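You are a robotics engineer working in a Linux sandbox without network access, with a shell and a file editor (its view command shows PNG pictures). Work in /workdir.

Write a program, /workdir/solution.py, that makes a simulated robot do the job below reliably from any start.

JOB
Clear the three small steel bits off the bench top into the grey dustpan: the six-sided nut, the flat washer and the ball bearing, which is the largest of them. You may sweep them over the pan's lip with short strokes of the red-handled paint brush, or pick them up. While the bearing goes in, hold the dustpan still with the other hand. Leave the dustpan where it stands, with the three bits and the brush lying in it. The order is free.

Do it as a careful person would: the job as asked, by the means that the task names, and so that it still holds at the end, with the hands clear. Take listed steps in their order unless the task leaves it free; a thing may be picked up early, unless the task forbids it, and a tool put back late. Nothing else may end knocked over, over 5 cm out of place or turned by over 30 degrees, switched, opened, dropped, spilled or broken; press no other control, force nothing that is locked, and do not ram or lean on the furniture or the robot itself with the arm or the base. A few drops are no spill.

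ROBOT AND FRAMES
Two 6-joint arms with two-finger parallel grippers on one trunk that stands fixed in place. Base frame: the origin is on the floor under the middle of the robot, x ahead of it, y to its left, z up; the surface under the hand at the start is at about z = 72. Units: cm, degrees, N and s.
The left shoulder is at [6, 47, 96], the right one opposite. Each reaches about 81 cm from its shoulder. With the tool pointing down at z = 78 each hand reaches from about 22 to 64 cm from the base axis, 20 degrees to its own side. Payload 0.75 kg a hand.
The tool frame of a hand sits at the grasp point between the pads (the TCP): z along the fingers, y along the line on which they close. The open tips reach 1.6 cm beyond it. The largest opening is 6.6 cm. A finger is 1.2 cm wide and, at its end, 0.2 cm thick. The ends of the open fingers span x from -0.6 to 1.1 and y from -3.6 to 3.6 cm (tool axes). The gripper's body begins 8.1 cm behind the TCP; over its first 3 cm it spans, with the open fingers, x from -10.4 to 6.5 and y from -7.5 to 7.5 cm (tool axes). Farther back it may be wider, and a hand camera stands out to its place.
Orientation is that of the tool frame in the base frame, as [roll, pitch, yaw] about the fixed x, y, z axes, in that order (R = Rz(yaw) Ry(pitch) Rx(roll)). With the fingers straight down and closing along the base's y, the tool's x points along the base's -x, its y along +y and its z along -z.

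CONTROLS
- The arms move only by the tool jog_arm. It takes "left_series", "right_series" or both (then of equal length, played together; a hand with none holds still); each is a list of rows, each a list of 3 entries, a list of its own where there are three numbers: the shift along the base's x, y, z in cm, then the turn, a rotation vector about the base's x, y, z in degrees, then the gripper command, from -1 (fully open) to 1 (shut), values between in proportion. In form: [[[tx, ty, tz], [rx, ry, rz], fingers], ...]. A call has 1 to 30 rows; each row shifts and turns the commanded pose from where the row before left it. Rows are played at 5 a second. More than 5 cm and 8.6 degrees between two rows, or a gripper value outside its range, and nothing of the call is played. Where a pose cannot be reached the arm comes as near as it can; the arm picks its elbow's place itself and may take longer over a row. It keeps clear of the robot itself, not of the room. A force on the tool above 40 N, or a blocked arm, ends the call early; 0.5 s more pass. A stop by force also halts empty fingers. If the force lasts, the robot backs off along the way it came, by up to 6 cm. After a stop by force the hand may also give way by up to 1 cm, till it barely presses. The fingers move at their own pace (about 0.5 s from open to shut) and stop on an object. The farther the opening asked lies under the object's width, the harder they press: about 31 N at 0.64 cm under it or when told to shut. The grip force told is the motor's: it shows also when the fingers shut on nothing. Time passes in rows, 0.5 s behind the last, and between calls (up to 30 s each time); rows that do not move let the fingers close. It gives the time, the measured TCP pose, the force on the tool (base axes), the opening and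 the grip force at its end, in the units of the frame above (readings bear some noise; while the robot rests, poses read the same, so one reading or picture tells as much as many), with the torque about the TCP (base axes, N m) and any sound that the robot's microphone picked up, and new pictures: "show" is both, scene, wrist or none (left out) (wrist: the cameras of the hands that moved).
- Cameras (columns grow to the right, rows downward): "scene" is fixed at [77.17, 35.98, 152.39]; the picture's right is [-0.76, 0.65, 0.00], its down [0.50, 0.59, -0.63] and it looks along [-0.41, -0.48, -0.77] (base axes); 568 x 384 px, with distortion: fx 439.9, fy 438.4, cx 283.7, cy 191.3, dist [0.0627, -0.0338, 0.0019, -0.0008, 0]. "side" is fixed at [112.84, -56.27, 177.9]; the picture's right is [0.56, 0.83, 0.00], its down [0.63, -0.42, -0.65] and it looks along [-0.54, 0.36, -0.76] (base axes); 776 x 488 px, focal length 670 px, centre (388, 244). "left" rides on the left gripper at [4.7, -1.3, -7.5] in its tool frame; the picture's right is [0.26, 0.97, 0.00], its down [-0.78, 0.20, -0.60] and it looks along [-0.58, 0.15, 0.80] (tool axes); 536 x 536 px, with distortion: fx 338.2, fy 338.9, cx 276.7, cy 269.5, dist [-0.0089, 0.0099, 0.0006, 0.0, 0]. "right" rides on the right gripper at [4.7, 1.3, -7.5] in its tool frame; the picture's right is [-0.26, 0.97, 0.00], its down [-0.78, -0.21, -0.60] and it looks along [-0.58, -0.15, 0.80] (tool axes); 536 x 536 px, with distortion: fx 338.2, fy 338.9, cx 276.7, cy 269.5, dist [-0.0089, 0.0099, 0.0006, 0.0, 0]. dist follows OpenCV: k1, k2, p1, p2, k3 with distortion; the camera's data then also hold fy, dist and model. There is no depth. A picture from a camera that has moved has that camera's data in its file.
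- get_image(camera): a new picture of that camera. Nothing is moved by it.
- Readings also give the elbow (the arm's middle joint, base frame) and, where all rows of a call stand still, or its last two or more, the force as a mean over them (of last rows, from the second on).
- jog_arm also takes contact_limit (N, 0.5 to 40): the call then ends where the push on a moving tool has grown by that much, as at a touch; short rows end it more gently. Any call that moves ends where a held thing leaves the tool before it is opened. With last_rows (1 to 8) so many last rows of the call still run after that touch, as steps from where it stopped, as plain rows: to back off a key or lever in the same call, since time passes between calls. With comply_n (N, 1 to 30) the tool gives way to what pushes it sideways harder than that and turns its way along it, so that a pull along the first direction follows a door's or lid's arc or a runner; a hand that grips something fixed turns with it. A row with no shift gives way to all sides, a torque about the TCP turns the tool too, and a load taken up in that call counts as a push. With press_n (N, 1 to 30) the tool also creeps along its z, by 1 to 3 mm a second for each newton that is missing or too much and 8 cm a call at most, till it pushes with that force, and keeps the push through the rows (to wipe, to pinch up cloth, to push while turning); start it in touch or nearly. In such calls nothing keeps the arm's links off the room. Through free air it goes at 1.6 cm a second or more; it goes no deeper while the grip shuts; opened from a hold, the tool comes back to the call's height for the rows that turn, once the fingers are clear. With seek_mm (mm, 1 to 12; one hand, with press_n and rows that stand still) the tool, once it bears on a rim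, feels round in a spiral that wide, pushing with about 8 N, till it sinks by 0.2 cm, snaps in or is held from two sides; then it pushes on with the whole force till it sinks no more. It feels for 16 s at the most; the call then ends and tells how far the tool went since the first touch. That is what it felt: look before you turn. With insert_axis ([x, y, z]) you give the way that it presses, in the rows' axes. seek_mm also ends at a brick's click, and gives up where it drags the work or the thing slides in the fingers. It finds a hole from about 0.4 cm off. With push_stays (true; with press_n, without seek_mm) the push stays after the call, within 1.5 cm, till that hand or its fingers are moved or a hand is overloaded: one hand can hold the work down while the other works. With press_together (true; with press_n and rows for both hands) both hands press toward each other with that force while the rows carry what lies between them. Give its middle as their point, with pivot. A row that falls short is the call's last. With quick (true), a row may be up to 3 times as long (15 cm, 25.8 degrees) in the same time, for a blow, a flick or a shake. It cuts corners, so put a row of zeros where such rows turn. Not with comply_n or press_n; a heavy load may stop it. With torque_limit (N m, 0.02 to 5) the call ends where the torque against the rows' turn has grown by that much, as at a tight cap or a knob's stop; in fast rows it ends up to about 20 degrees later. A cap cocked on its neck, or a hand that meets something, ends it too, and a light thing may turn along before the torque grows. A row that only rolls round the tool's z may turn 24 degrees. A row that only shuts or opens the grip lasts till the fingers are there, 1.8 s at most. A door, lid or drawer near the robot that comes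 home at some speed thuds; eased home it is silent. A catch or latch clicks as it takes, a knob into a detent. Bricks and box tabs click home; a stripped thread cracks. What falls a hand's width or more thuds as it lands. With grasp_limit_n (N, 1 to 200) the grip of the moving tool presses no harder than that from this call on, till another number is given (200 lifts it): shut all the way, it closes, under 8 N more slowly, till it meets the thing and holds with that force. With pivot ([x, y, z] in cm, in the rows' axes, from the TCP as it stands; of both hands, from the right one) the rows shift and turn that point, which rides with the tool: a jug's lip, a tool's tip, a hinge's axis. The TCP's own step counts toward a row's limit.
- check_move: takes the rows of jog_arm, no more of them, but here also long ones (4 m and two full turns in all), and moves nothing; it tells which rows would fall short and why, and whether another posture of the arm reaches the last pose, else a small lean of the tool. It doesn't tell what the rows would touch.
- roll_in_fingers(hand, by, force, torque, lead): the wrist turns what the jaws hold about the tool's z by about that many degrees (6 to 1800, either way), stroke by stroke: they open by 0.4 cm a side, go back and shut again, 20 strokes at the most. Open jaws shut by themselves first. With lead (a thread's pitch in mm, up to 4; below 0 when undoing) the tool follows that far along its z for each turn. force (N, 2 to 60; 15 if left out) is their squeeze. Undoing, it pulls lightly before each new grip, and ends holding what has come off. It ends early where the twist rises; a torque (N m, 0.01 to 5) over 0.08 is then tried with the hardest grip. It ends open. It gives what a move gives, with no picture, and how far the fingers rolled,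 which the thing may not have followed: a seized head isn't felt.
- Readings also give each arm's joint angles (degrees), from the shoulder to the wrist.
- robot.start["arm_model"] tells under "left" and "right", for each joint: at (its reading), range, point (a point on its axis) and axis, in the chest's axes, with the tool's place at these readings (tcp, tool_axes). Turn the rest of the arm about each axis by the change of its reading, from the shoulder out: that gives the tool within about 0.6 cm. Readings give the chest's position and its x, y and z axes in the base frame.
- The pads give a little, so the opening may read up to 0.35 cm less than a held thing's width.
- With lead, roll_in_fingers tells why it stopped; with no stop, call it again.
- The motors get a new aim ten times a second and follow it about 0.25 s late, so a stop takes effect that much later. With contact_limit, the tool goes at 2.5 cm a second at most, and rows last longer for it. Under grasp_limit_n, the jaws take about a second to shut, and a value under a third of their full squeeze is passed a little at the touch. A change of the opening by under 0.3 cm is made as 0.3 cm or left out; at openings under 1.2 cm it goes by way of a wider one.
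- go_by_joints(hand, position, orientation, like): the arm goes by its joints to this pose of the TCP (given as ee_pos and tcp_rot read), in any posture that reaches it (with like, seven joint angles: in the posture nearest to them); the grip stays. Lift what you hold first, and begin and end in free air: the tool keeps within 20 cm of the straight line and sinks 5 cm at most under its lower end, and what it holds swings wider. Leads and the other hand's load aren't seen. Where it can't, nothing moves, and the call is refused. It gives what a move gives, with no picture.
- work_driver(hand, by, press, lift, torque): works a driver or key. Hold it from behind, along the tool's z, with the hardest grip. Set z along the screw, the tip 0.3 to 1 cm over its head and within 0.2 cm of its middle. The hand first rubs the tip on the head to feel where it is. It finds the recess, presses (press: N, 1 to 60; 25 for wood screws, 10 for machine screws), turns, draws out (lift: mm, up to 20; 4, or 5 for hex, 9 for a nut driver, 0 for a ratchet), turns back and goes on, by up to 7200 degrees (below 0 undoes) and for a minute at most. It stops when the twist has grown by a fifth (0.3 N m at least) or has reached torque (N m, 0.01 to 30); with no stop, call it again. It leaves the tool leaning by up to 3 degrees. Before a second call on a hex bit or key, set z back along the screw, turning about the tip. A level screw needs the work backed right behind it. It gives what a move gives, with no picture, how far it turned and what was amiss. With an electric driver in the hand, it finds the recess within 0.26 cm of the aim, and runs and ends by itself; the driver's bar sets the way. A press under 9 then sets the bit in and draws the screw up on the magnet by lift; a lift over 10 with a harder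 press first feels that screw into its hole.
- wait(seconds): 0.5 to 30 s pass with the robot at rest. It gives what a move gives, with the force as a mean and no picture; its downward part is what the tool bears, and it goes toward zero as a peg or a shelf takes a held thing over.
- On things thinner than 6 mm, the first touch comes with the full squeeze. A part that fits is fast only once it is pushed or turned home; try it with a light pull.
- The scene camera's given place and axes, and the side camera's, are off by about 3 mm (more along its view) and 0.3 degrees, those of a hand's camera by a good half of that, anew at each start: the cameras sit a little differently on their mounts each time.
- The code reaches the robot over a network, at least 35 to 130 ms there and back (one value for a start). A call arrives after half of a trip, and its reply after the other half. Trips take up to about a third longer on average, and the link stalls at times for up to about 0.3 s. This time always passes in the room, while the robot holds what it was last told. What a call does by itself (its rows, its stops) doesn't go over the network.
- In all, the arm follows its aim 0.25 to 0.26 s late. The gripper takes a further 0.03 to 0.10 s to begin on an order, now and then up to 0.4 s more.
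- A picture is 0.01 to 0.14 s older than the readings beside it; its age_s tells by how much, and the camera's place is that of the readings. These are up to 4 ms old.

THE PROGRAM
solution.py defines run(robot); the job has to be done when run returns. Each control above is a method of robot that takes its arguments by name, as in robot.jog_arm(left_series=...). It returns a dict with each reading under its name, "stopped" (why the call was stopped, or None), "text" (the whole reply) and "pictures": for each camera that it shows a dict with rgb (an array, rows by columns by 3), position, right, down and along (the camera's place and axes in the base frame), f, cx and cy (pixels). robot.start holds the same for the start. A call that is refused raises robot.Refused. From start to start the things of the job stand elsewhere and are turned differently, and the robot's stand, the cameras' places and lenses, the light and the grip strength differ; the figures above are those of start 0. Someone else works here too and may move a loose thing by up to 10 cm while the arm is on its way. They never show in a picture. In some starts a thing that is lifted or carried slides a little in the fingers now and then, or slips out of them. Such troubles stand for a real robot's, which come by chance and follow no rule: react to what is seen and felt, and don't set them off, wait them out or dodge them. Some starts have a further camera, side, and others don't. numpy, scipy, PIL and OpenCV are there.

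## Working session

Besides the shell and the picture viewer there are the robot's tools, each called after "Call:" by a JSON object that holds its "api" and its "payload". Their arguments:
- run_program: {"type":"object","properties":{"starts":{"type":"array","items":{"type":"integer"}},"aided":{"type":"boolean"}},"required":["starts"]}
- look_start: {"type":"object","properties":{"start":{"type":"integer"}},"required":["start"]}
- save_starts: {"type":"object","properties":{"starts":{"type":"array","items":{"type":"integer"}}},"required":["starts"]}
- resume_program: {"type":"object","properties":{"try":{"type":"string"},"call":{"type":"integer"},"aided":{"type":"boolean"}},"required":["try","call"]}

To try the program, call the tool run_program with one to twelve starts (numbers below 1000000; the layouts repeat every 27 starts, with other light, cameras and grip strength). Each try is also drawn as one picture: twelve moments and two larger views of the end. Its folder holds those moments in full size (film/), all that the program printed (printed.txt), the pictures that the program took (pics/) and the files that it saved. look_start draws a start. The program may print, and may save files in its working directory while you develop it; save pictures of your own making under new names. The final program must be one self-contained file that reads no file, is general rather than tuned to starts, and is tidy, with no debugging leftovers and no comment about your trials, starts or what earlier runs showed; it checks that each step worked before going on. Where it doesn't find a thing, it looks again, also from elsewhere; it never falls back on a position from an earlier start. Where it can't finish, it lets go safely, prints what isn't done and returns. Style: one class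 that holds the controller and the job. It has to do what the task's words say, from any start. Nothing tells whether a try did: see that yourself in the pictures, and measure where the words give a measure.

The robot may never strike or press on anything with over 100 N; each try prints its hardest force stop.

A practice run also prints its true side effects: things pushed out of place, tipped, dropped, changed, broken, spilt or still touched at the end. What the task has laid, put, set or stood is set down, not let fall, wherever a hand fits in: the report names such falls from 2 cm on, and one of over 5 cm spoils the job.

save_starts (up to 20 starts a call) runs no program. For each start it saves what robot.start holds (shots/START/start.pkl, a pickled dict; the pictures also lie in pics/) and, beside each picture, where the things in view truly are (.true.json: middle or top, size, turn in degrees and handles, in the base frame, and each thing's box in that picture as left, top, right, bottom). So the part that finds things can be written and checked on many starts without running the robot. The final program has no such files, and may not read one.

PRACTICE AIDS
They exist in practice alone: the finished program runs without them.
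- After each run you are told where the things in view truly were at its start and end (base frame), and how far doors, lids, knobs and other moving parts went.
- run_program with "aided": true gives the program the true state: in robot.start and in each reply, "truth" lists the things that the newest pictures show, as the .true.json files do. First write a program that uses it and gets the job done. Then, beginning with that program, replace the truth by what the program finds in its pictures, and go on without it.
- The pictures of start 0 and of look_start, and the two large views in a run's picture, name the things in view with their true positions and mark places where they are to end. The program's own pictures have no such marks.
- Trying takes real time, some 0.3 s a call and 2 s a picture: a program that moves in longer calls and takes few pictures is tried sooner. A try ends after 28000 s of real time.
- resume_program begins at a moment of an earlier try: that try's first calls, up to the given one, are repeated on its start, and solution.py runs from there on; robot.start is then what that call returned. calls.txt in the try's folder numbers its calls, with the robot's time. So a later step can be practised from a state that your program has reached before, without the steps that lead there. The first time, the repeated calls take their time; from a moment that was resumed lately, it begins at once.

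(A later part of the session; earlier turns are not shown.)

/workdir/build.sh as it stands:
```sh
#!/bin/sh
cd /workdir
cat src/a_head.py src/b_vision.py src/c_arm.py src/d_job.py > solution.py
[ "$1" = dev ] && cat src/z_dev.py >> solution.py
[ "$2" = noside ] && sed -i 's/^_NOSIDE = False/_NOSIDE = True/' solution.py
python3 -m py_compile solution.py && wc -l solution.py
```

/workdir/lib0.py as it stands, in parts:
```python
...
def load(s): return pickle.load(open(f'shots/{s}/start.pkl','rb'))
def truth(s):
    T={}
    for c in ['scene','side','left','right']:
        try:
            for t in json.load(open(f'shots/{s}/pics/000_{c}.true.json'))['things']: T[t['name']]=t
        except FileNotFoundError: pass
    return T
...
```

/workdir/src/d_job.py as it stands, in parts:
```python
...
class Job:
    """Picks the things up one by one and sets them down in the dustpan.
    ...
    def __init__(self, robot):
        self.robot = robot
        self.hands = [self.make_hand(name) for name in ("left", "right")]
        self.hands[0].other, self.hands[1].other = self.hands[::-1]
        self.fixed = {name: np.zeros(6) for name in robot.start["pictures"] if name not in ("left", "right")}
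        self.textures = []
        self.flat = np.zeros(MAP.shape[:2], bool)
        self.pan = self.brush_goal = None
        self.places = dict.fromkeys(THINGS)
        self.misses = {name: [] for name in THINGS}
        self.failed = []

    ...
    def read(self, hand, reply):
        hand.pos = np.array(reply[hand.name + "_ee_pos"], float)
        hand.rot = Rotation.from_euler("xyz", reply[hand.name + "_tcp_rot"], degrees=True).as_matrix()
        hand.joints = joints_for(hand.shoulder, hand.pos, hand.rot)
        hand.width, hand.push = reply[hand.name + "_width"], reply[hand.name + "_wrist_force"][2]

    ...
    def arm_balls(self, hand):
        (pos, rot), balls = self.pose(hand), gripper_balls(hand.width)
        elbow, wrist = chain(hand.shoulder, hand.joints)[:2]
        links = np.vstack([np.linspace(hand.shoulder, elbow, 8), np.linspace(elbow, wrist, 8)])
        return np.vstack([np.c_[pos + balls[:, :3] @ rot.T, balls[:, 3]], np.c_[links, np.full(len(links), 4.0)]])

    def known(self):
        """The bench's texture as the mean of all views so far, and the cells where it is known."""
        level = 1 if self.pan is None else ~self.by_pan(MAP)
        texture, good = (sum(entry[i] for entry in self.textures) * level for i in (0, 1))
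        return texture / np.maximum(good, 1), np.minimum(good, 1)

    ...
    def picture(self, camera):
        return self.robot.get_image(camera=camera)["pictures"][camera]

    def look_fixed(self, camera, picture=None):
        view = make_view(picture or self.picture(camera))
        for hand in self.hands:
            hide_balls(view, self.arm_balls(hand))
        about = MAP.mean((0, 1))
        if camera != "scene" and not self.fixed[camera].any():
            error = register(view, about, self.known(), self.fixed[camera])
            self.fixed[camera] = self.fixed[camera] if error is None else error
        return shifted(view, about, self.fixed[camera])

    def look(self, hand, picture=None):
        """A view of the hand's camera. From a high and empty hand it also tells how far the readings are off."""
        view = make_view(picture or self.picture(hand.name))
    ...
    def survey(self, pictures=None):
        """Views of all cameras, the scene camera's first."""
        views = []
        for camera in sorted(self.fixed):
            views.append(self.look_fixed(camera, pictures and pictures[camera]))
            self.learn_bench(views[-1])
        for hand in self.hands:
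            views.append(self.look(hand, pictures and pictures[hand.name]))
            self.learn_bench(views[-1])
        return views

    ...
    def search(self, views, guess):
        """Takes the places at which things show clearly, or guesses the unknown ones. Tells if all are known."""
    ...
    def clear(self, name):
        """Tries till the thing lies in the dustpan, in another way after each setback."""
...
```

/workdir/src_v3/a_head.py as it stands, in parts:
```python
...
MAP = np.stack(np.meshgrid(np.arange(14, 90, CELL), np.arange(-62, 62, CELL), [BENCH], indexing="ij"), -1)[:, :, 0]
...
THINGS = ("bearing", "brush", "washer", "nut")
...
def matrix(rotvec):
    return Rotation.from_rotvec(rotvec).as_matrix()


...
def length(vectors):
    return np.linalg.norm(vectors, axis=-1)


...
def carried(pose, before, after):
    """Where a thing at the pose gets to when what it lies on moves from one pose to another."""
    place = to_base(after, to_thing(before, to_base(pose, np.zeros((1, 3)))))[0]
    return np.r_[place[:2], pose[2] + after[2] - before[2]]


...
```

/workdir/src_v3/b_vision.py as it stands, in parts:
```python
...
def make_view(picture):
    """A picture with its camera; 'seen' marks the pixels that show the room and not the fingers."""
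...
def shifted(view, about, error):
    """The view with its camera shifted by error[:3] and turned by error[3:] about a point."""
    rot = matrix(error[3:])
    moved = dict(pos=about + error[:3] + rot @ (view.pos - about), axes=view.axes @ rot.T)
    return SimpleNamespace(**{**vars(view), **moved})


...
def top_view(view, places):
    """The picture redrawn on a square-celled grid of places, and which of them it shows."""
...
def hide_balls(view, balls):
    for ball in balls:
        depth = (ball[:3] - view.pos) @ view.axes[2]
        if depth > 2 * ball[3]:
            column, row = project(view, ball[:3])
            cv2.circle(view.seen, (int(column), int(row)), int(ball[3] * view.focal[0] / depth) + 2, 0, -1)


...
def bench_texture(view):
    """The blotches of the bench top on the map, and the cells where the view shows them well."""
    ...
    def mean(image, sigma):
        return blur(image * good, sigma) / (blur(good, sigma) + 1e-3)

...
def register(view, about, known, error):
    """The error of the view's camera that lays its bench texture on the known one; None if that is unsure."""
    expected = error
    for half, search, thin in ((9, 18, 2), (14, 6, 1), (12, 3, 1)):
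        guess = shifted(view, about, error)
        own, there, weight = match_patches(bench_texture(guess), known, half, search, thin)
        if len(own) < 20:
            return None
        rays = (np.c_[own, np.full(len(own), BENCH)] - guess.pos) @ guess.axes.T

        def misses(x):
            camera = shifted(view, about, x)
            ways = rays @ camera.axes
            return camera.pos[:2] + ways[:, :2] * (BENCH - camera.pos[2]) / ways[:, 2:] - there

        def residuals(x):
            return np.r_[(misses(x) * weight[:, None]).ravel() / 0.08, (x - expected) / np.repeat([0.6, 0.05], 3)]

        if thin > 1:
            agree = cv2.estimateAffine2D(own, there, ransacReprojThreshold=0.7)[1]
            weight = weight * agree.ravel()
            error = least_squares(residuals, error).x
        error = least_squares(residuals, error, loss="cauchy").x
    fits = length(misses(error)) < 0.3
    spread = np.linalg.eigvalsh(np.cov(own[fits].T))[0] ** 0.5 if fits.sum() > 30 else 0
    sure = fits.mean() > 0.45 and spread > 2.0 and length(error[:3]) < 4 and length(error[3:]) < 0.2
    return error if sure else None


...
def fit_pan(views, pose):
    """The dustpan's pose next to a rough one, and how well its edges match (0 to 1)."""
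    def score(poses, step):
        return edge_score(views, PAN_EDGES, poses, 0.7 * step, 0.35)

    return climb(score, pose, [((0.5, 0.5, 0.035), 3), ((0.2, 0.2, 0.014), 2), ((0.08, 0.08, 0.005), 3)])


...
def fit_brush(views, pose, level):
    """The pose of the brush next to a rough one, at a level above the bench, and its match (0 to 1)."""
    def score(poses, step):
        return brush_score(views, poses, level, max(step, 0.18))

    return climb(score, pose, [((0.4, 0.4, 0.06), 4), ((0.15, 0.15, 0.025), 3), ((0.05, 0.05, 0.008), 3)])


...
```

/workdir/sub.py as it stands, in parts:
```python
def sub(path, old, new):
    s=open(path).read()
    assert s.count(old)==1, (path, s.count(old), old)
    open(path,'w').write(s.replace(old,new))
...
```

View /workdir/v/x.png

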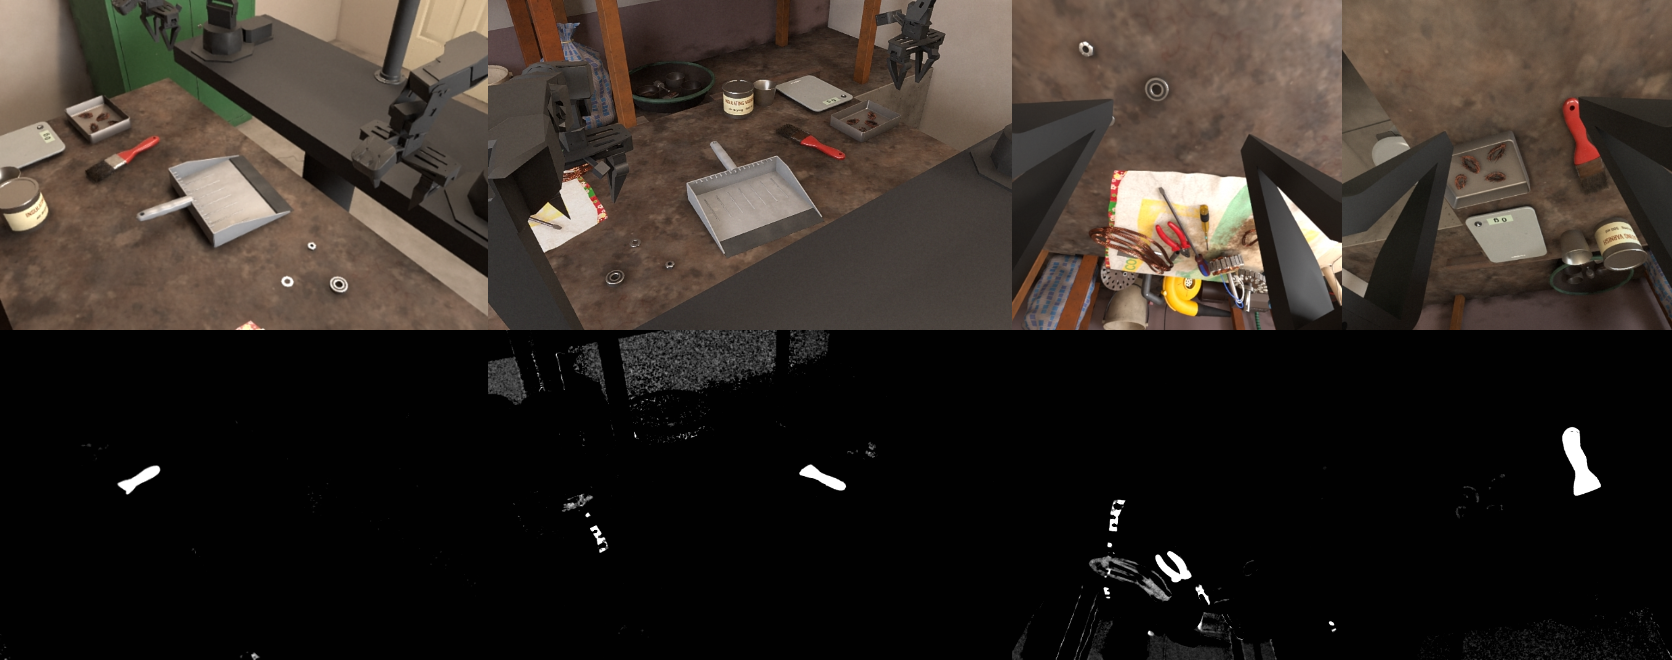

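```bash
cd /workdir && cat vlib.py | head -40; sed -n 60,110p src/z_dev.py; cat runs/025_start626004/pics/011_side.json;  cat runs/025_start626004/pics/010_scene.json
```

```text
from t_plan import *
import pickle,glob
from mont import mont
def runviews(n):
    run=glob.glob(f'runs/{n:03d}_*')[0];out=[]
    for d in pickle.load(open(run+'/views.pkl','rb')):
        v=SimpleNamespace(**d);v.rgb=v.rgb.astype(np.float32);v.seen=v.seen.astype(np.float32);v.fields={};out.append(v)
    return out
def bgr(a): return np.clip(a,0,255).astype(np.uint8)[...,::-1].copy()
_look = Job.look
def _look2(self, *a):
    _REG[0] = "-"; return _look(self, *a)
Job.look = _look2
_find_bits, _fit_brush, _fit_pan = find_bits, fit_brush, fit_pan
def find_bits(views, places):
    out = _find_bits(views, places)
    _log("bits", " ".join(n + ":" + ",".join(f"{p[0]:.1f}/{p[1]:.1f}={m:.2f}" for p, m in f[:3]) for n, f in out.items())); return out
def fit_brush(views, pose, level):
    out = _fit_brush(views, pose, level)
    if out[1] > 0.4: _log("fit_brush", _deg(np.array(pose)), "->", _deg(out[0]), f"{out[1]:.2f} level {level:.1f}")
    return out
def fit_pan(views, pose):
    out = _fit_pan(views, pose); _log("fit_pan", _deg(np.array(pose)), "->", _deg(out[0]), f"{out[1]:.2f}")
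    if _BEST[0] and out[1] > _BEST[0][1]: _BEST[0] = out
    return out
_JOGS = []
def _n_jog(self, out, hand, aims):
    r = self.robot.last
    _JOGS.append(dict(hand=hand.name, aims=np.array(aims), q=hand.joints, F=r[hand.name + "_wrist_force"], T=r[hand.name + "_wrist_torque"], holds=hand.holds, t=r["time_s"], raw=r[hand.name + "_joint angles"]))
    if _tb.extract_stack()[-4].name == "outer" and _tb.extract_stack()[-3].name == "touch": return f"   {self.pose(hand)[0]} push {hand.push} w{hand.width}"
_wrap("jog", _n_jog)
_wrap("follow", _n_follow)
_wrap("look", _n_look)
_wrap("fingers", lambda s, o, h, w: f"{h.name[0]} {w:.1f} -> {h.width} at {s.pose(h)[0]} F{s.robot.last[h.name+'_wrist_force']} {s.robot.last[h.name+'_gripper_force']}")
_wrap("plan", lambda s, o, n: f"{n} {o.hand.name} cost {o.cost:.1f} direct {o.direct} tilt {np.degrees(np.arcsin(o.grasp.rot[2,0])):.0f} w{o.grasp.width} yaw {np.degrees(o.yaw):.0f} goal {s.in_pan_axes(o.goal)[0,:2]}")
_wrap("spot", lambda s, o, n, v, near, r: f"{n} near {_deg(near)} -> {_deg(o)} truth {_tru(n)}")
_follow_pan = Job.follow_pan
_BEST = [None]
def _follow2(self, views, least):
    was = self.pan; _BEST[0] = (None, 0); _follow_pan(self, views, least)
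    _log(f"locate_pan {_deg(_BEST[0][0])} {_BEST[0][1]:.2f} was {_deg(was)} truth {_tru('dustpan')}")
Job.follow_pan = _follow2
_wrap("touch", lambda s, o, *a, **k: f"height {o:.2f}")
_wrap("carry", lambda s, o, h, p, r: f"height {s.pose(h)[0][2] - p[2]:.1f}")
_wrap("level_brush", lambda s, o, h, d, p, r: f"droop {np.degrees(d):.0f} truth {_tru('brush')}")
_wrap("aim_at", lambda s, o, n, p: f"miss {(o[0] - s.pose(p.hand)[0]) @ o[1]}")
_wrap("search", lambda s, o, v, guess: f"pan {_deg(s.pan)} {_tru('dustpan')} " + " ".join(f"{n[:2]} {_deg(p)}" for n, p in s.places.items()))
_wrap("choose_goal", lambda s, o, n, p: f"{_deg(o)} in pan {s.in_pan_axes(o)[0,:2]}")
for _n in ("put_away", "sight", "pick", "set_down", "hold_pan", "let_go", "park", "tour"): _wrap(_n, None)
_wrap("grip", lambda s, o, h, n, g: f"{n} {g.pos} tilt {np.degrees(np.arccos(-g.rot[2,2])):.0f} w {h.width}")
def run(robot):
    spy = _Spy(robot)
    try:
        Job(spy).run()
    except Exception:
        print(_tb.format_exc()[-1200:]); _log(_tb.format_exc())
    print("calls", spy.calls, "pictures", spy.pics, "t", spy.t)
    _pickle.dump(_JOGS, open("jogs.pkl", "wb"))
    _pickle.dump(_VIEWS, open("views.pkl", "wb"))
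{"position": [-24.55, 48.25, 140.74], "right": [-0.5792, -0.8152, 0.0], "down": [-0.4686, 0.3329, -0.8183], "along": [0.6671, -0.474, -0.5748], "f": 670.4, "cx": 388.0, "cy": 244.0, "age_s": 0.083}{"position": [82.29, 60.38, 146.83], "right": [-0.7792, 0.6268, 0.0], "down": [0.4076, 0.5067, -0.7597], "along": [-0.4762, -0.5919, -0.6503], "f": 487.5, "cx": 283.7, "cy": 191.3, "fy": 485.8, "dist": [0.0627, -0.0338, 0.0019, -0.0008, 0], "model": "radial", "age_s": 0.082}
```

```bash
cd /workdir && cat > t_side.py <<'EOF'
import sys,json,glob,re
src=''.join(open('src/'+f).read() for f in ('a_head.py','b_vision.py','c_arm.py','d_job.py'));exec(src)
np.set_printoptions(precision=2,suppress=True,linewidth=200)
def pic(f):
    j=json.load(open(f[:-3]+'json'));j['rgb']=cv2.imread(f)[...,::-1];return j
d='runs/025_start626004/pics/'
for a,b in (('000_scene','000_side'),('010_scene','011_side')):
    sc,sd=make_view(pic(d+a+'.png')),make_view(pic(d+b+'.png'))
    e=register(sd,MAP.mean((0,1)),bench_texture(sc),np.zeros(6));print(e, None if e is None else np.degrees(e[3:]))
    vs=[sc,sd]+([shifted(sd,MAP.mean((0,1)),e)] if e is not None else [])
    for v in vs: print(fit_brush([v],np.array([53.5,-28.5,0.17]),0), fit_pan([v],np.array([46,0,np.radians(172)])))
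    print(fit_brush(vs[:2],np.array([53.5,-28.5,0.17]),0))
    t=[top_view(v,MAP)[0][...,::-1] for v in vs]
cv2.imwrite('v/x.png',np.clip(np.vstack(t)*1.3,0,255))
EOF
python3 t_side.py
```

```text
None None
(array([ 51.3 , -30.25,   0.16]), np.float64(0.7307510395698688)) (array([44.3 , -1.12,  3.  ]), np.float32(0.549237))
(array([ 53.55, -28.05,   0.18]), np.float64(0.6058273019871729)) (array([46.38,  0.38,  3.01]), np.float32(0.6657484))
(array([ 54.2 , -28.35,   0.27]), np.float64(0.40061661551761274))
None None
(array([ 51.3 , -30.2 ,   0.17]), np.float64(0.7295042079161195)) (array([44.3 , -1.12,  3.  ]), np.float32(0.54254323))
(array([ 53.6 , -28.  ,   0.19]), np.float64(0.6152671241091893)) (array([46.3,  0.5,  3. ]), np.float32(0.6596258))
(array([ 53.85, -28.3 ,   0.28]), np.float64(0.4173184547792463))[ WARN:0@1.979] global loadsave.cpp:1063 imwrite_ Unsupported depth image for selected encoder is fallbacked to CV_8U.
```

View /workdir/v/x.png

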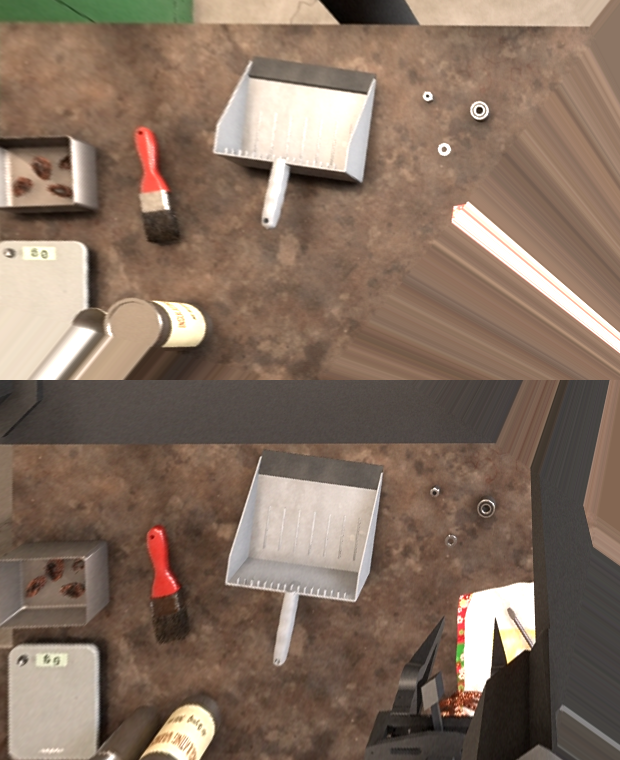

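```bash
cd /workdir && cat t_vis.py | head -30; ls shots | wc -l; ls runs | wc -l; grep -l -E "look #[0-5] .*REGFAIL" runs/*/log.txt | wc -l;  grep -E "look #[0-5] .*REGFAIL" runs/*/log.txt | head; nproc
cat > t_side2.py <<'EOF'
import sys,json,glob,re,os
from multiprocessing import Pool
src=''.join(open('src/'+f).read() for f in ('a_head.py','b_vision.py','c_arm.py','d_job.py'));exec(src)
cv2.setNumThreads(1)
np.set_printoptions(precision=2,suppress=True,linewidth=200)
def pic(f):
    j=json.load(open(f[:-3]+'json'));j['rgb']=cv2.imread(f)[...,::-1];return j
def one(d):
    sc,sd=make_view(pic(d+'000_scene.png')),make_view(pic(d+'000_side.png'))
    e=register(sd,MAP.mean((0,1)),bench_texture(sc),np.zeros(6))
    return d,e,sd.pos
ds={}
for f in sorted(glob.glob('runs/*/pics/000_side.png')): ds[re.search(r'start(\d+)',f)[1]]=f[:-12]
print(len(ds), len({re.search(r'start(\d+)',f)[1] for f in glob.glob('runs/*/pics/000_scene.png')}))
with Pool(4) as p:
    for d,e,pos in p.map(one,ds.values()):
        if e is None or length(e[:3])>1.6: print(d,e,pos)
EOF
OMP_NUM_THREADS=1 python3 t_side2.py
```

```text
import sys,time
exec(open('src/a_head.py').read()+open('src/b_vision.py').read())
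from lib0 import load,truth
np.set_printoptions(precision=1,suppress=True,linewidth=200)
def tp(t): return np.array([*t['centre'][:2],np.radians(t['yaw'])])
def d(a,b): 
    if a is None: return None
    e=a-b;e[2]=np.degrees(wrap(e[2]));return e
def views(st):
    v=make_view(st['pictures']['scene']);known=bench_texture(v);V={'scene':v};o=''
    for h in('side','left','right'):
        v=make_view(st['pictures'][h]);pos=np.array([45,0,72.])
        if h!='side':
            pos=np.array(st[h+'_ee_pos']);rot=Rotation.from_euler('xyz',st[h+'_tcp_rot'],degrees=True).as_matrix()
            m,sc=mount_offset(v,pos,rot);v.pos=v.pos+rot@m;hide_fingers(v,pos,rot,6.6);o+=f'm{sc:.2f}'
        e=register(v,pos,known,np.zeros(6))
        if e is not None: V[h]=shifted(v,pos,e)
        o+=' FAIL ' if e is None else f'({length(e[:3]):.1f},{np.degrees(length(e[3:])):.1f}) '
    return V,o
if __name__=='__main__':
  for s in range(int(sys.argv[1]),int(sys.argv[2])):
    st=load(s);T=truth(s);t0=time.time();V,o=views(st);t1=time.time()
    for W in (list(V.values()),[V['scene']]):
        p,sp=find_pan(W);b,sb=find_brush(W)
        o+=f"| pan {d(p,tp(T['dustpan']))} {sp:.2f} br {d(b,tp(T['paint brush']))} {sb:.2f} "
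    print(s,o,f'{t1-t0:.1f} {time.time()-t1:.1f}')
import pickle as _p
_C=None
def cviews(s):
    global _C
40
111
3
runs/009_start55/log.txt:      look #4 r z88.2 REGFAIL shift [ 0.72 -0.08 -0.4 ] twist [-7.04  0.04  1.3 ]
runs/009_start57/log.txt:      look #4 r z87.8 REGFAIL shift [-0.39 -0.54  0.17] twist [-2.25 -0.02  0.71]
runs/009_start58/log.txt:      look #4 r z88.6 REGFAIL shift [ 0.48 -0.15 -0.28] twist [-0.14  2.1  -0.46]
2
89 89
runs/012_start40/pics/ [-0.38  1.42 -1.19 -0.    0.01 -0.01] [ 77.87 -50.07 159.93]
runs/008_start46/pics/ [-1.19  1.57 -1.49  0.    0.01 -0.  ] [124.33 -11.2  171.05]
runs/012_start62/pics/ [-1.33  0.53  1.27 -0.    0.   -0.  ] [  9.59  75.96 133.06]
runs/016_start200/pics/ [ 1.43 -0.51 -1.01  0.   -0.01  0.  ] [ 29.13  79.34 138.12]
runs/022_start742933/pics/ [ 0.22  1.75  0.28  0.01 -0.    0.  ] [ 76.56  65.5  141.93]
runs/024_start402755/pics/ [ 1.51 -1.47  0.69 -0.   -0.01  0.01] [120.29 -18.46 187.65]
runs/025_start626004/pics/ None [-24.55  48.25 140.74]
```

```bash
cd /workdir && cat > t_side3.py <<'EOF'
import sys,json,glob,re,os
src=''.join(open('src/'+f).read() for f in ('a_head.py','b_vision.py','c_arm.py','d_job.py'))
src=src.replace("        if len(own) < 20:","        print(half,len(own),np.median(there-own,0) if len(own) else '',error[:3],np.degrees(error[3:]))\n        if len(own) < 20:")
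src=src.replace("    return error if sure else None","    print('fit',fits.mean(),fits.sum(),spread,error[:3],np.degrees(error[3:]))\n    return error if sure else None")
exec(src)
np.set_printoptions(precision=2,suppress=True,linewidth=200)
def pic(f):
    j=json.load(open(f[:-3]+'json'));j['rgb']=cv2.imread(f)[...,::-1];return j
for d in ('runs/025_start626004/pics/','runs/024_start402755/pics/','runs/012_start62/pics/'):
    sc,sd=make_view(pic(d+'000_scene.png')),make_view(pic(d+'000_side.png'))
    e=register(sd,MAP.mean((0,1)),bench_texture(sc),np.zeros(6))
    if '626004' in d:
        t=[bench_texture(v) for v in (sc,sd)]
        cv2.imwrite('v/x.png',np.vstack([(a*50+128)*g for a,g in t]).astype(np.uint8))
EOF
python3 t_side3.py
```

```text
9 272 [-2.2  -1.63] [0. 0. 0.] [0. 0. 0.]
14 227 [-0.01 -0.02] [-3.9  -0.54  1.56] [ 0.32  0.54 -0.15]
12 212 [-0.   -0.01] [-3.92 -0.54  1.58] [ 0.33  0.55 -0.15]
fit 0.9481132075471698 201 17.532525389488686 [-3.92 -0.53  1.58] [ 0.31  0.56 -0.16]
9 265 [ 1.15 -1.52] [0. 0. 0.] [0. 0. 0.]
14 247 [0.01 0.  ] [ 1.49 -1.46  0.67] [-0.24 -0.4   0.4 ]
12 253 [0. 0.] [ 1.51 -1.47  0.69] [-0.2  -0.42  0.37]
fit 0.9960474308300395 252 12.99482231700818 [ 1.51 -1.47  0.69] [-0.21 -0.42  0.37]
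9 261 [-0.66 -1.2 ] [0. 0. 0.] [0. 0. 0.]
14 210 [-0.  0.] [-1.3   0.5   1.24] [-0.11  0.13 -0.28]
12 199 [0. 0.] [-1.33  0.53  1.27] [-0.09  0.14 -0.27]
fit 0.9597989949748744 191 15.493564814854546 [-1.33  0.53  1.27] [-0.08  0.14 -0.27]
```

View /workdir/v/x.png

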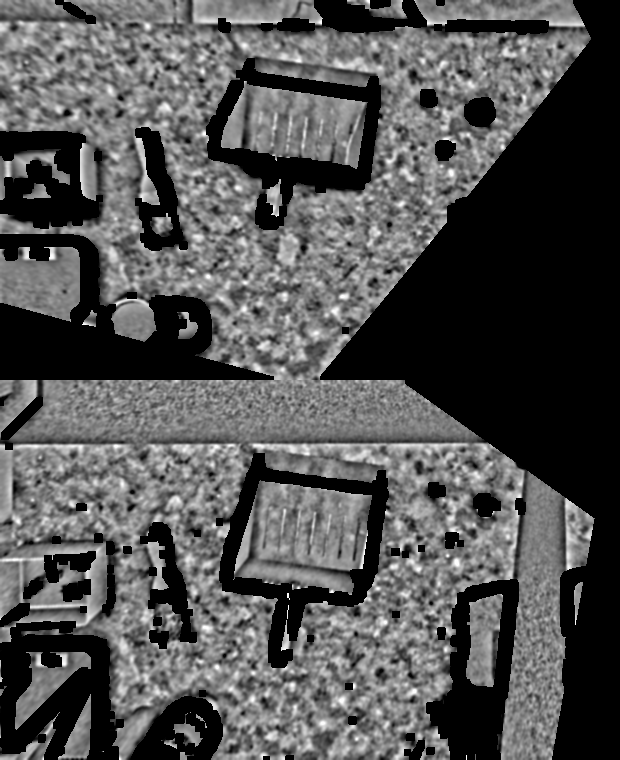

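```bash
cd /workdir && python3 - <<'EOF'
from sub import *
sub(B,"length(error[:3]) < 4 and","length(error[:3]) < 7 and")
sub(D,"""    def look_fixed(self, camera, picture=None):
        view = make_view(picture or self.picture(camera))
        for hand in self.hands:
            hide_balls(view, self.arm_balls(hand))
        about = MAP.mean((0, 1))
        if camera != "scene" and not self.fixed[camera].any():
            error = register(view, about, self.known(), self.fixed[camera])
            self.fixed[camera] = self.fixed[camera] if error is None else error
        return shifted(view, about, self.fixed[camera])
""","""    def look_fixed(self, camera, picture=None):
        \"\"\"A view of a fixed camera. It counts as blind till the camera has found its place in the frame.\"\"\"
        view, about = make_view(picture or self.picture(camera)), MAP.mean((0, 1))
        for hand in self.hands:
            hide_balls(view, self.arm_balls(hand))
        if self.fixed[camera] is None:
            self.fixed[camera] = register(view, about, self.known(), np.zeros(6))
        if self.fixed[camera] is None:
            view.seen[:] = 0
            return view
        return shifted(view, about, self.fixed[camera])
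""")
sub(D,"""        self.fixed = {name: np.zeros(6) for name in robot.start["pictures"] if name not in ("left", "right")}
""","""        self.fixed = {"scene": np.zeros(6), **({"side": None} if "side" in robot.start["pictures"] else {})}
""")
sub(D,"for camera in sorted(self.fixed):","for camera in self.fixed:")
EOF
awk 'length>120' src/[a-d]*.py; ./build.sh dev
cat > t_blind.py <<'EOF'
import sys,json,glob,re,os,warnings
warnings.simplefilter('error')
src=''.join(open('src/'+f).read() for f in ('a_head.py','b_vision.py','c_arm.py','d_job.py'));exec(src)
from lib0 import load,truth
np.set_printoptions(precision=2,suppress=True,linewidth=200)
for s in (3,9):
  for blind in (0,1):
    st=load(s);r=SimpleNamespace(start=st,Refused=KeyError)
    if blind: st['pictures']['side']['rgb']=np.full_like(st['pictures']['side']['rgb'],90)
    j=Job(r);v=j.survey(st['pictures']);print(j.fixed, j.search(v,False), j.pan, j.places)
EOF
python3 t_blind.py
```

```text
1452 solution.py
{'scene': array([0., 0., 0., 0., 0., 0.]), 'side': array([-0.58,  0.32,  0.04,  0.  ,  0.  , -0.  ])} True [39.48  3.68  0.29] {'bearing': array([30. , 35.8,  0. ]), 'brush': array([ 62.45, -20.8 ,  -0.29]), 'washer': array([60.8, 30.7,  0. ]), 'nut': array([32.9, 26.5,  0. ])}
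{'scene': array([0., 0., 0., 0., 0., 0.]), 'side': None} True [39.4  3.6  0.3] {'bearing': array([30. , 35.8,  0. ]), 'brush': array([ 62.45, -20.8 ,  -0.28]), 'washer': array([60.7, 30.7,  0. ]), 'nut': array([32.9, 26.5,  0. ])}
{'scene': array([0., 0., 0., 0., 0., 0.]), 'side': array([-0.15,  0.01, -0.65, -0.  , -0.  , -0.  ])} True [45.8 -0.4  3. ] {'bearing': array([38.2, 34.6,  0. ]), 'brush': array([ 52.38, -28.66,   0.17]), 'washer': array([45.3, 27.5,  0. ]), 'nut': array([35.2, 24.5,  0. ])}
{'scene': array([0., 0., 0., 0., 0., 0.]), 'side': None} True [45.72 -0.32  3.  ] {'bearing': array([38.1, 34.6,  0. ]), 'brush': array([ 52.43, -28.51,   0.18]), 'washer': array([45.3, 27.5,  0. ]), 'nut': array([35.2, 24.5,  0. ])}Exception ignored in: <_io.FileIO name='src/a_head.py' mode='rb' closefd=True>
Traceback (most recent call last):
  File "/workdir/t_blind.py", line 3, in <genexpr>
    src=''.join(open('src/'+f).read() for f in ('a_head.py','b_vision.py','c_arm.py','d_job.py'));exec(src)
ResourceWarning: unclosed file <_io.TextIOWrapper name='src/a_head.py' mode='r' encoding='UTF-8'>
Exception ignored in: <_io.FileIO name='src/b_vision.py' mode='rb' closefd=True>
Traceback (most recent call last):
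  File "/workdir/t_blind.py", line 3, in <genexpr>
    src=''.join(open('src/'+f).read() for f in ('a_head.py','b_vision.py','c_arm.py','d_job.py'));exec(src)
ResourceWarning: unclosed file <_io.TextIOWrapper name='src/b_vision.py' mode='r' encoding='UTF-8'>
Exception ignored in: <_io.FileIO name='src/c_arm.py' mode='rb' closefd=True>
Traceback (most recent call last):
  File "/workdir/t_blind.py", line 3, in <genexpr>
    src=''.join(open('src/'+f).read() for f in ('a_head.py','b_vision.py','c_arm.py','d_job.py'));exec(src)
ResourceWarning: unclosed file <_io.TextIOWrapper name='src/c_arm.py' mode='r' encoding='UTF-8'>
Exception ignored in: <_io.FileIO name='src/d_job.py' mode='rb' closefd=True>
Traceback (most recent call last):
  File "/workdir/t_blind.py", line 3, in <genexpr>
    src=''.join(open('src/'+f).read() for f in ('a_head.py','b_vision.py','c_arm.py','d_job.py'));exec(src)
ResourceWarning: unclosed file <_io.TextIOWrapper name='src/d_job.py' mode='r' encoding='UTF-8'>
Exception ignored in: <_io.FileIO name='shots/3/start.pkl' mode='rb' closefd=True>
Traceback (most recent call last):
  File "/workdir/lib0.py", line 3, in load
    def load(s): return pickle.load(open(f'shots/{s}/start.pkl','rb'))
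ResourceWarning: unclosed file <_io.BufferedReader name='shots/3/start.pkl'>
Exception ignored in: <_io.FileIO name='shots/3/start.pkl' mode='rb' closefd=True>
Traceback (most recent call last):
  File "/workdir/lib0.py", line 3, in load
    def load(s): return pickle.load(open(f'shots/{s}/start.pkl','rb'))
ResourceWarning: unclosed file <_io.BufferedReader name='shots/3/start.pkl'>
Exception ignored in: <_io.FileIO name='shots/9/start.pkl' mode='rb' closefd=True>
Traceback (most recent call last):
  File "/workdir/lib0.py", line 3, in load
    def load(s): return pickle.load(open(f'shots/{s}/start.pkl','rb'))
ResourceWarning: unclosed file <_io.BufferedReader name='shots/9/start.pkl'>
Exception ignored in: <_io.FileIO name='shots/9/start.pkl' mode='rb' closefd=True>
Traceback (most recent call last):
  File "/workdir/lib0.py", line 3, in load
    def load(s): return pickle.load(open(f'shots/{s}/start.pkl','rb'))
ResourceWarning: unclosed file <_io.BufferedReader name='shots/9/start.pkl'>
```

Call:
{"api": "run_program", "payload": {"starts": [626004], "aided": true}}

```text
start 626004: the program ran to its end; ended at 235 s after 198 calls; force stops 0; side effects: none; picture: runs/026_start626004/film.png
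truly, at the start (base frame, cm): nut middle [35.4, 24.5, 72.4], turned 58.0 degrees; dustpan middle [45.9, -0.3, 75.2], turned 172.0 degrees; washer middle [45.5, 27.5, 72.1], turned -135.0 degrees; spare bearing middle [38.3, 34.7, 72.5], turned 134.0 degrees; paint brush middle [53.2, -28.7, 72.8], turned 10.0 degrees; taped screwdriver middle [70.6, 53.2, 72.9], turned 21.0 degrees
truly, at the end (base frame, cm): nut middle [43.0, -4.7, 72.8], turned -161.0 degrees; dustpan middle [46.0, 0.3, 75.2], turned 172.0 degrees; washer middle [35.8, 3.6, 72.6], turned -140.0 degrees; spare bearing middle [39.0, 9.2, 73.0], turned 46.0 degrees; paint brush middle [39.6, 0.4, 73.2], turned 52.0 degrees; burnt copper hank middle [48.7, -44.7, 72.9], turned -55.0 degrees; burnt copper hank middle [49.8, -50.4, 72.9], turned -160.0 degrees; copper scrap tray middle [51.7, -49.0, 73.7], turned -88.0 degrees; burnt copper hank middle [54.1, -46.8, 72.9], turned -102.0 degrees; burnt copper hank middle [53.8, -54.0, 72.9], turned -32.0 degrees; taped screwdriver middle [70.6, 53.2, 72.9], turned 21.0 degrees; kitchen scale tare button middle [66.6, -55.0, 73.9], slid to -0.0 (shut 0.0, open 0.2)
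truly, parts that move: parts drawer slides from 0 (shut) to 320 (open) mm: 0 at the start, 0 to 0 on the way, 0 at the end; kitchen scale tare button slides from 0 (shut) to 2 (open) mm: -0 at the start, -0 to -0 on the way, -0 at the end; pliers handle turns from 0 (shut) to 32 (open) degrees: -0 at the start, -0 to -0 on the way, -0 at the end
The bits and the brush lie in the dustpan.
calls 198 pictures 50 t 233.7
```

Call:
{"api": "save_starts", "payload": {"starts": [900000,900001,900002,900003,900004,900005,900006,900007,900008,900009,900010,900011,900012,900013,900014,900015,900016,900017,900018,900019]}}

```text
shots/900000: start.pkl, pics/000_scene.true.json, pics/000_right.true.json, pics/000_left.true.json, pics/000_side.true.json
shots/900001: start.pkl, pics/000_scene.true.json, pics/000_right.true.json, pics/000_left.true.json, pics/000_side.true.json
shots/900002: start.pkl, pics/000_scene.true.json, pics/000_right.true.json, pics/000_left.true.json, pics/000_side.true.json
shots/900003: start.pkl, pics/000_scene.true.json, pics/000_right.true.json, pics/000_left.true.json, pics/000_side.true.json
shots/900004: start.pkl, pics/000_scene.true.json, pics/000_right.true.json, pics/000_left.true.json, pics/000_side.true.json
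shots/900005: start.pkl, pics/000_scene.true.json, pics/000_right.true.json, pics/000_left.true.json, pics/000_side.true.json
shots/900006: start.pkl, pics/000_scene.true.json, pics/000_right.true.json, pics/000_left.true.json, pics/000_side.true.json
shots/900007: start.pkl, pics/000_scene.true.json, pics/000_right.true.json, pics/000_left.true.json, pics/000_side.true.json
shots/900008: start.pkl, pics/000_scene.true.json, pics/000_right.true.json, pics/000_left.true.json, pics/000_side.true.json
shots/900009: start.pkl, pics/000_scene.true.json, pics/000_right.true.json, pics/000_left.true.json, pics/000_side.true.json
shots/900010: start.pkl, pics/000_scene.true.json, pics/000_right.true.json, pics/000_left.true.json, pics/000_side.true.json
shots/900011: start.pkl, pics/000_scene.true.json, pics/000_right.true.json, pics/000_left.true.json, pics/000_side.true.json
shots/900012: start.pkl, pics/000_scene.true.json, pics/000_right.true.json, pics/000_left.true.json, pics/000_side.true.json
shots/900013: start.pkl, pics/000_scene.true.json, pics/000_right.true.json, pics/000_left.true.json, pics/000_side.true.json
shots/900014: start.pkl, pics/000_scene.true.json, pics/000_right.true.json, pics/000_left.true.json, pics/000_side.true.json
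shots/900015: start.pkl, pics/000_scene.true.json, pics/000_right.true.json, pics/000_left.true.json, pics/000_side.true.json
shots/900016: start.pkl, pics/000_scene.true.json, pics/000_right.true.json, pics/000_left.true.json, pics/000_side.true.json
shots/900017: start.pkl, pics/000_scene.true.json, pics/000_right.true.json, pics/000_left.true.json, pics/000_side.true.json
shots/900018: start.pkl, pics/000_scene.true.json, pics/000_right.true.json, pics/000_left.true.json, pics/000_side.true.json
shots/900019: start.pkl, pics/000_scene.true.json, pics/000_right.true.json, pics/000_left.true.json, pics/000_side.true.json
```

Call:
{"api": "save_starts", "payload": {"starts": [900020,900021,900022,900023,900024,900025,900026,900027,900028,900029,900030,900031,900032,900033,900034,900035,900036,900037,900038,900039]}}

```text
shots/900020: start.pkl, pics/000_scene.true.json, pics/000_right.true.json, pics/000_left.true.json, pics/000_side.true.json
shots/900021: start.pkl, pics/000_scene.true.json, pics/000_right.true.json, pics/000_left.true.json, pics/000_side.true.json
shots/900022: start.pkl, pics/000_scene.true.json, pics/000_right.true.json, pics/000_left.true.json, pics/000_side.true.json
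shots/900023: start.pkl, pics/000_scene.true.json, pics/000_right.true.json, pics/000_left.true.json, pics/000_side.true.json
shots/900024: start.pkl, pics/000_scene.true.json, pics/000_right.true.json, pics/000_left.true.json, pics/000_side.true.json
shots/900025: start.pkl, pics/000_scene.true.json, pics/000_right.true.json, pics/000_left.true.json, pics/000_side.true.json
shots/900026: start.pkl, pics/000_scene.true.json, pics/000_right.true.json, pics/000_left.true.json, pics/000_side.true.json
shots/900027: start.pkl, pics/000_scene.true.json, pics/000_right.true.json, pics/000_left.true.json, pics/000_side.true.json
shots/900028: start.pkl, pics/000_scene.true.json, pics/000_right.true.json, pics/000_left.true.json, pics/000_side.true.json
shots/900029: start.pkl, pics/000_scene.true.json, pics/000_right.true.json, pics/000_left.true.json, pics/000_side.true.json
shots/900030: start.pkl, pics/000_scene.true.json, pics/000_right.true.json, pics/000_left.true.json, pics/000_side.true.json
shots/900031: start.pkl, pics/000_scene.true.json, pics/000_right.true.json, pics/000_left.true.json, pics/000_side.true.json
shots/900032: start.pkl, pics/000_scene.true.json, pics/000_right.true.json, pics/000_left.true.json, pics/000_side.true.json
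shots/900033: start.pkl, pics/000_scene.true.json, pics/000_right.true.json, pics/000_left.true.json, pics/000_side.true.json
shots/900034: start.pkl, pics/000_scene.true.json, pics/000_right.true.json, pics/000_left.true.json, pics/000_side.true.json
shots/900035: start.pkl, pics/000_scene.true.json, pics/000_right.true.json, pics/000_left.true.json, pics/000_side.true.json
shots/900036: start.pkl, pics/000_scene.true.json, pics/000_right.true.json, pics/000_left.true.json, pics/000_side.true.json
shots/900037: start.pkl, pics/000_scene.true.json, pics/000_right.true.json, pics/000_left.true.json, pics/000_side.true.json
shots/900038: start.pkl, pics/000_scene.true.json, pics/000_right.true.json, pics/000_left.true.json, pics/000_side.true.json
shots/900039: start.pkl, pics/000_scene.true.json, pics/000_right.true.json, pics/000_left.true.json, pics/000_side.true.json
```

Call:
{"api": "save_starts", "payload": {"starts": [900040,900041,900042,900043,900044,900045,900046,900047,900048,900049,900050,900051,900052,900053,900054,900055,900056,900057,900058,900059]}}

```text
shots/900040: start.pkl, pics/000_scene.true.json, pics/000_right.true.json, pics/000_left.true.json, pics/000_side.true.json
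shots/900041: start.pkl, pics/000_scene.true.json, pics/000_right.true.json, pics/000_left.true.json, pics/000_side.true.json
shots/900042: start.pkl, pics/000_scene.true.json, pics/000_right.true.json, pics/000_left.true.json, pics/000_side.true.json
shots/900043: start.pkl, pics/000_scene.true.json, pics/000_right.true.json, pics/000_left.true.json, pics/000_side.true.json
shots/900044: start.pkl, pics/000_scene.true.json, pics/000_right.true.json, pics/000_left.true.json, pics/000_side.true.json
shots/900045: start.pkl, pics/000_scene.true.json, pics/000_right.true.json, pics/000_left.true.json, pics/000_side.true.json
shots/900046: start.pkl, pics/000_scene.true.json, pics/000_right.true.json, pics/000_left.true.json, pics/000_side.true.json
shots/900047: start.pkl, pics/000_scene.true.json, pics/000_right.true.json, pics/000_left.true.json, pics/000_side.true.json
shots/900048: start.pkl, pics/000_scene.true.json, pics/000_right.true.json, pics/000_left.true.json, pics/000_side.true.json
shots/900049: start.pkl, pics/000_scene.true.json, pics/000_right.true.json, pics/000_left.true.json, pics/000_side.true.json
shots/900050: start.pkl, pics/000_scene.true.json, pics/000_right.true.json, pics/000_left.true.json, pics/000_side.true.json
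shots/900051: start.pkl, pics/000_scene.true.json, pics/000_right.true.json, pics/000_left.true.json, pics/000_side.true.json
shots/900052: start.pkl, pics/000_scene.true.json, pics/000_right.true.json, pics/000_left.true.json, pics/000_side.true.json
shots/900053: start.pkl, pics/000_scene.true.json, pics/000_right.true.json, pics/000_left.true.json, pics/000_side.true.json
shots/900054: start.pkl, pics/000_scene.true.json, pics/000_right.true.json, pics/000_left.true.json, pics/000_side.true.json
shots/900055: start.pkl, pics/000_scene.true.json, pics/000_right.true.json, pics/000_left.true.json, pics/000_side.true.json
shots/900056: start.pkl, pics/000_scene.true.json, pics/000_right.true.json, pics/000_left.true.json, pics/000_side.true.json
shots/900057: start.pkl, pics/000_scene.true.json, pics/000_right.true.json, pics/000_left.true.json, pics/000_side.true.json
shots/900058: start.pkl, pics/000_scene.true.json, pics/000_right.true.json, pics/000_left.true.json, pics/000_side.true.json
shots/900059: start.pkl, pics/000_scene.true.json, pics/000_right.true.json, pics/000_left.true.json, pics/000_side.true.json
```

```bash
cd /workdir && cat > t_tail.py <<'EOF'
import sys,json,glob,re,os
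from multiprocessing import Pool
src=''.join(open('src/'+f).read() for f in ('a_head.py','b_vision.py','c_arm.py','d_job.py'));exec(src)
from lib0 import load,truth
cv2.setNumThreads(1)
np.set_printoptions(precision=1,suppress=True,linewidth=200)
N={"bearing":"spare bearing","washer":"washer","nut":"nut","brush":"paint brush"}
_reg=register;R=[]
def register(*a):
    o=_reg(*a);R.append(o);return o
def one(a):
    s,mode=a;st=load(s);T=truth(s);R.clear()
    if mode:
        del st['pictures']['side']
        rng=np.random.default_rng(s);p=st['pictures']['scene'];w=rng.normal(size=3);w*=np.radians(0.9)/length(w)
        for k in ('right','down','along'): p[k]=matrix(w)@np.array(p[k])
    j=Job(SimpleNamespace(start=st,Refused=KeyError));v=j.survey(st['pictures']);j.search(v,False)
    if j.pan is None: return f'{s} {mode} NO PAN',1
    t=T['dustpan'];tp=np.r_[t['centre'][:2],np.radians(t['yaw'])];bad=any(r is None for r in R) or length((j.pan-tp)[:2])>4.5
    o=f"{s} {mode} reg {['FAIL' if r is None else round(float(length(r[:3])),1) for r in R]} pan {(j.pan-tp)[:2]}"
    for n in THINGS:
        if j.places[n] is None: o+=f' {n} None'
        elif N[n] in T:
            e=length(carried(j.places[n],j.pan,tp)[:2]-T[N[n]]['centre'][:2])
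            if e>1.8: o+=f' {n} WRONG {e:.1f}';bad=1
    return o,bad or 'None' in o
with Pool(2) as p:
    n=0
    for o,bad in p.imap(one,[(s,m) for m in (0,1) for s in range(900000,900060)]):
        n+=1
        if bad: print(o,flush=True)
print(n)
EOF
time OMP_NUM_THREADS=1 OPENBLAS_NUM_THREADS=1 python3 t_tail.py
```

```text
900000 0 reg [0.9, 0.7, 0.9] pan [ 0.7 -0.1] brush None
900004 0 reg [1.4, 0.8, 1.9] pan [-0.2  0.9] brush None
900013 0 reg [0.5, 1.2, 0.6] pan [0.2 0. ] brush None
900036 0 reg [0.3, 1.0, 0.4] pan [-0.3 -0.1] bearing None
900044 0 reg [0.9, 1.2, 0.6] pan [0.6 0.2] brush None
900056 0 reg [2.0, 1.1, 1.0] pan [ 1.1 -0.6] bearing None
900002 1 reg [1.0, 2.1] pan [ 1.  -1.4] bearing None nut None
900004 1 reg [2.6, 4.2] pan [-2.1  2.6] brush None
900005 1 reg [0.9, 1.1] pan [-0.5 -1. ] bearing None
900008 1 reg [1.5, 3.7] pan [-1.2 -1.3] nut None
900009 1 reg [2.0, 2.1] pan [0.3 1.6] bearing None
900010 1 reg [1.3, 2.3] pan [1.  1.8] bearing None nut None
900011 1 reg [0.7, 0.8] pan [ 0.3 -0.2] nut None
900012 1 reg [1.3, 1.4] pan [-1.2 -0.3] bearing None
900014 1 reg [1.2, 0.8] pan [-0.2 -0.1] nut None
900017 1 reg [1.3, 1.7] pan [-1.2  0.1] nut None
900021 1 reg [1.1, 1.2] pan [0.1 0.8] bearing None nut None
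900024 1 reg [1.2, 1.3] pan [-0.8  1. ] nut None
900027 1 reg [2.4, 2.0] pan [ 1.8 -0.4] nut None
900028 1 reg [2.5, 1.8] pan [-1.8  0.9] bearing None washer None
900032 1 reg [2.1, 3.1] pan [-2.4 -0.4] bearing None
900035 1 reg [0.9, 0.6] pan [0.5 0.5] washer None nut None
900036 1 reg [1.0, 2.1] pan [0.5 1.7] bearing None
900037 1 reg [2.4, 3.0] pan [-2.1  1.1] bearing None nut None
900038 1 reg [1.1, 2.8] pan [-1.5 -1. ] bearing None nut None
900039 1 reg [2.1, 1.9] pan [-1.4 -0.8] bearing None
900040 1 reg [1.4, 0.5] pan [-0.1  0.9] nut None
900044 1 reg [1.4, 2.3] pan [-1.3 -0.2] brush None nut None
900049 1 reg [1.5, 1.6] pan [ 1.  -0.1] bearing None
Still running in the background as job /tmp/bash_jobs.1000/35e7b67b79c8 (pid 8676).
```

```bash
cd /workdir && tail -8 /tmp/bash_jobs.1000/35e7b67b79c8/stdout; grep -c -E "FAIL|WRONG|NO PAN" /tmp/bash_jobs.1000/35e7b67b79c8/stdout; ./build.sh dev noside
```

```text
900049 1 reg [1.5, 1.6] pan [ 1.  -0.1] bearing None
900054 1 reg [2.2, 3.3] pan [-1.6 -2.3] nut None
900055 1 reg [1.1, 1.7] pan [ 0.1 -0.7] bearing None
900056 1 reg [0.5, 0.7] pan [-0.4  0.1] bearing None
900057 1 reg [1.0, 2.5] pan [-1.2 -0.7] bearing None washer None nut None
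900058 1 reg [2.9, 3.6] pan [-0.2 -2.6] brush None
900059 1 reg [2.1, 2.0] pan [-1.5  0.5] bearing None
120
0
1452 solution.py
```

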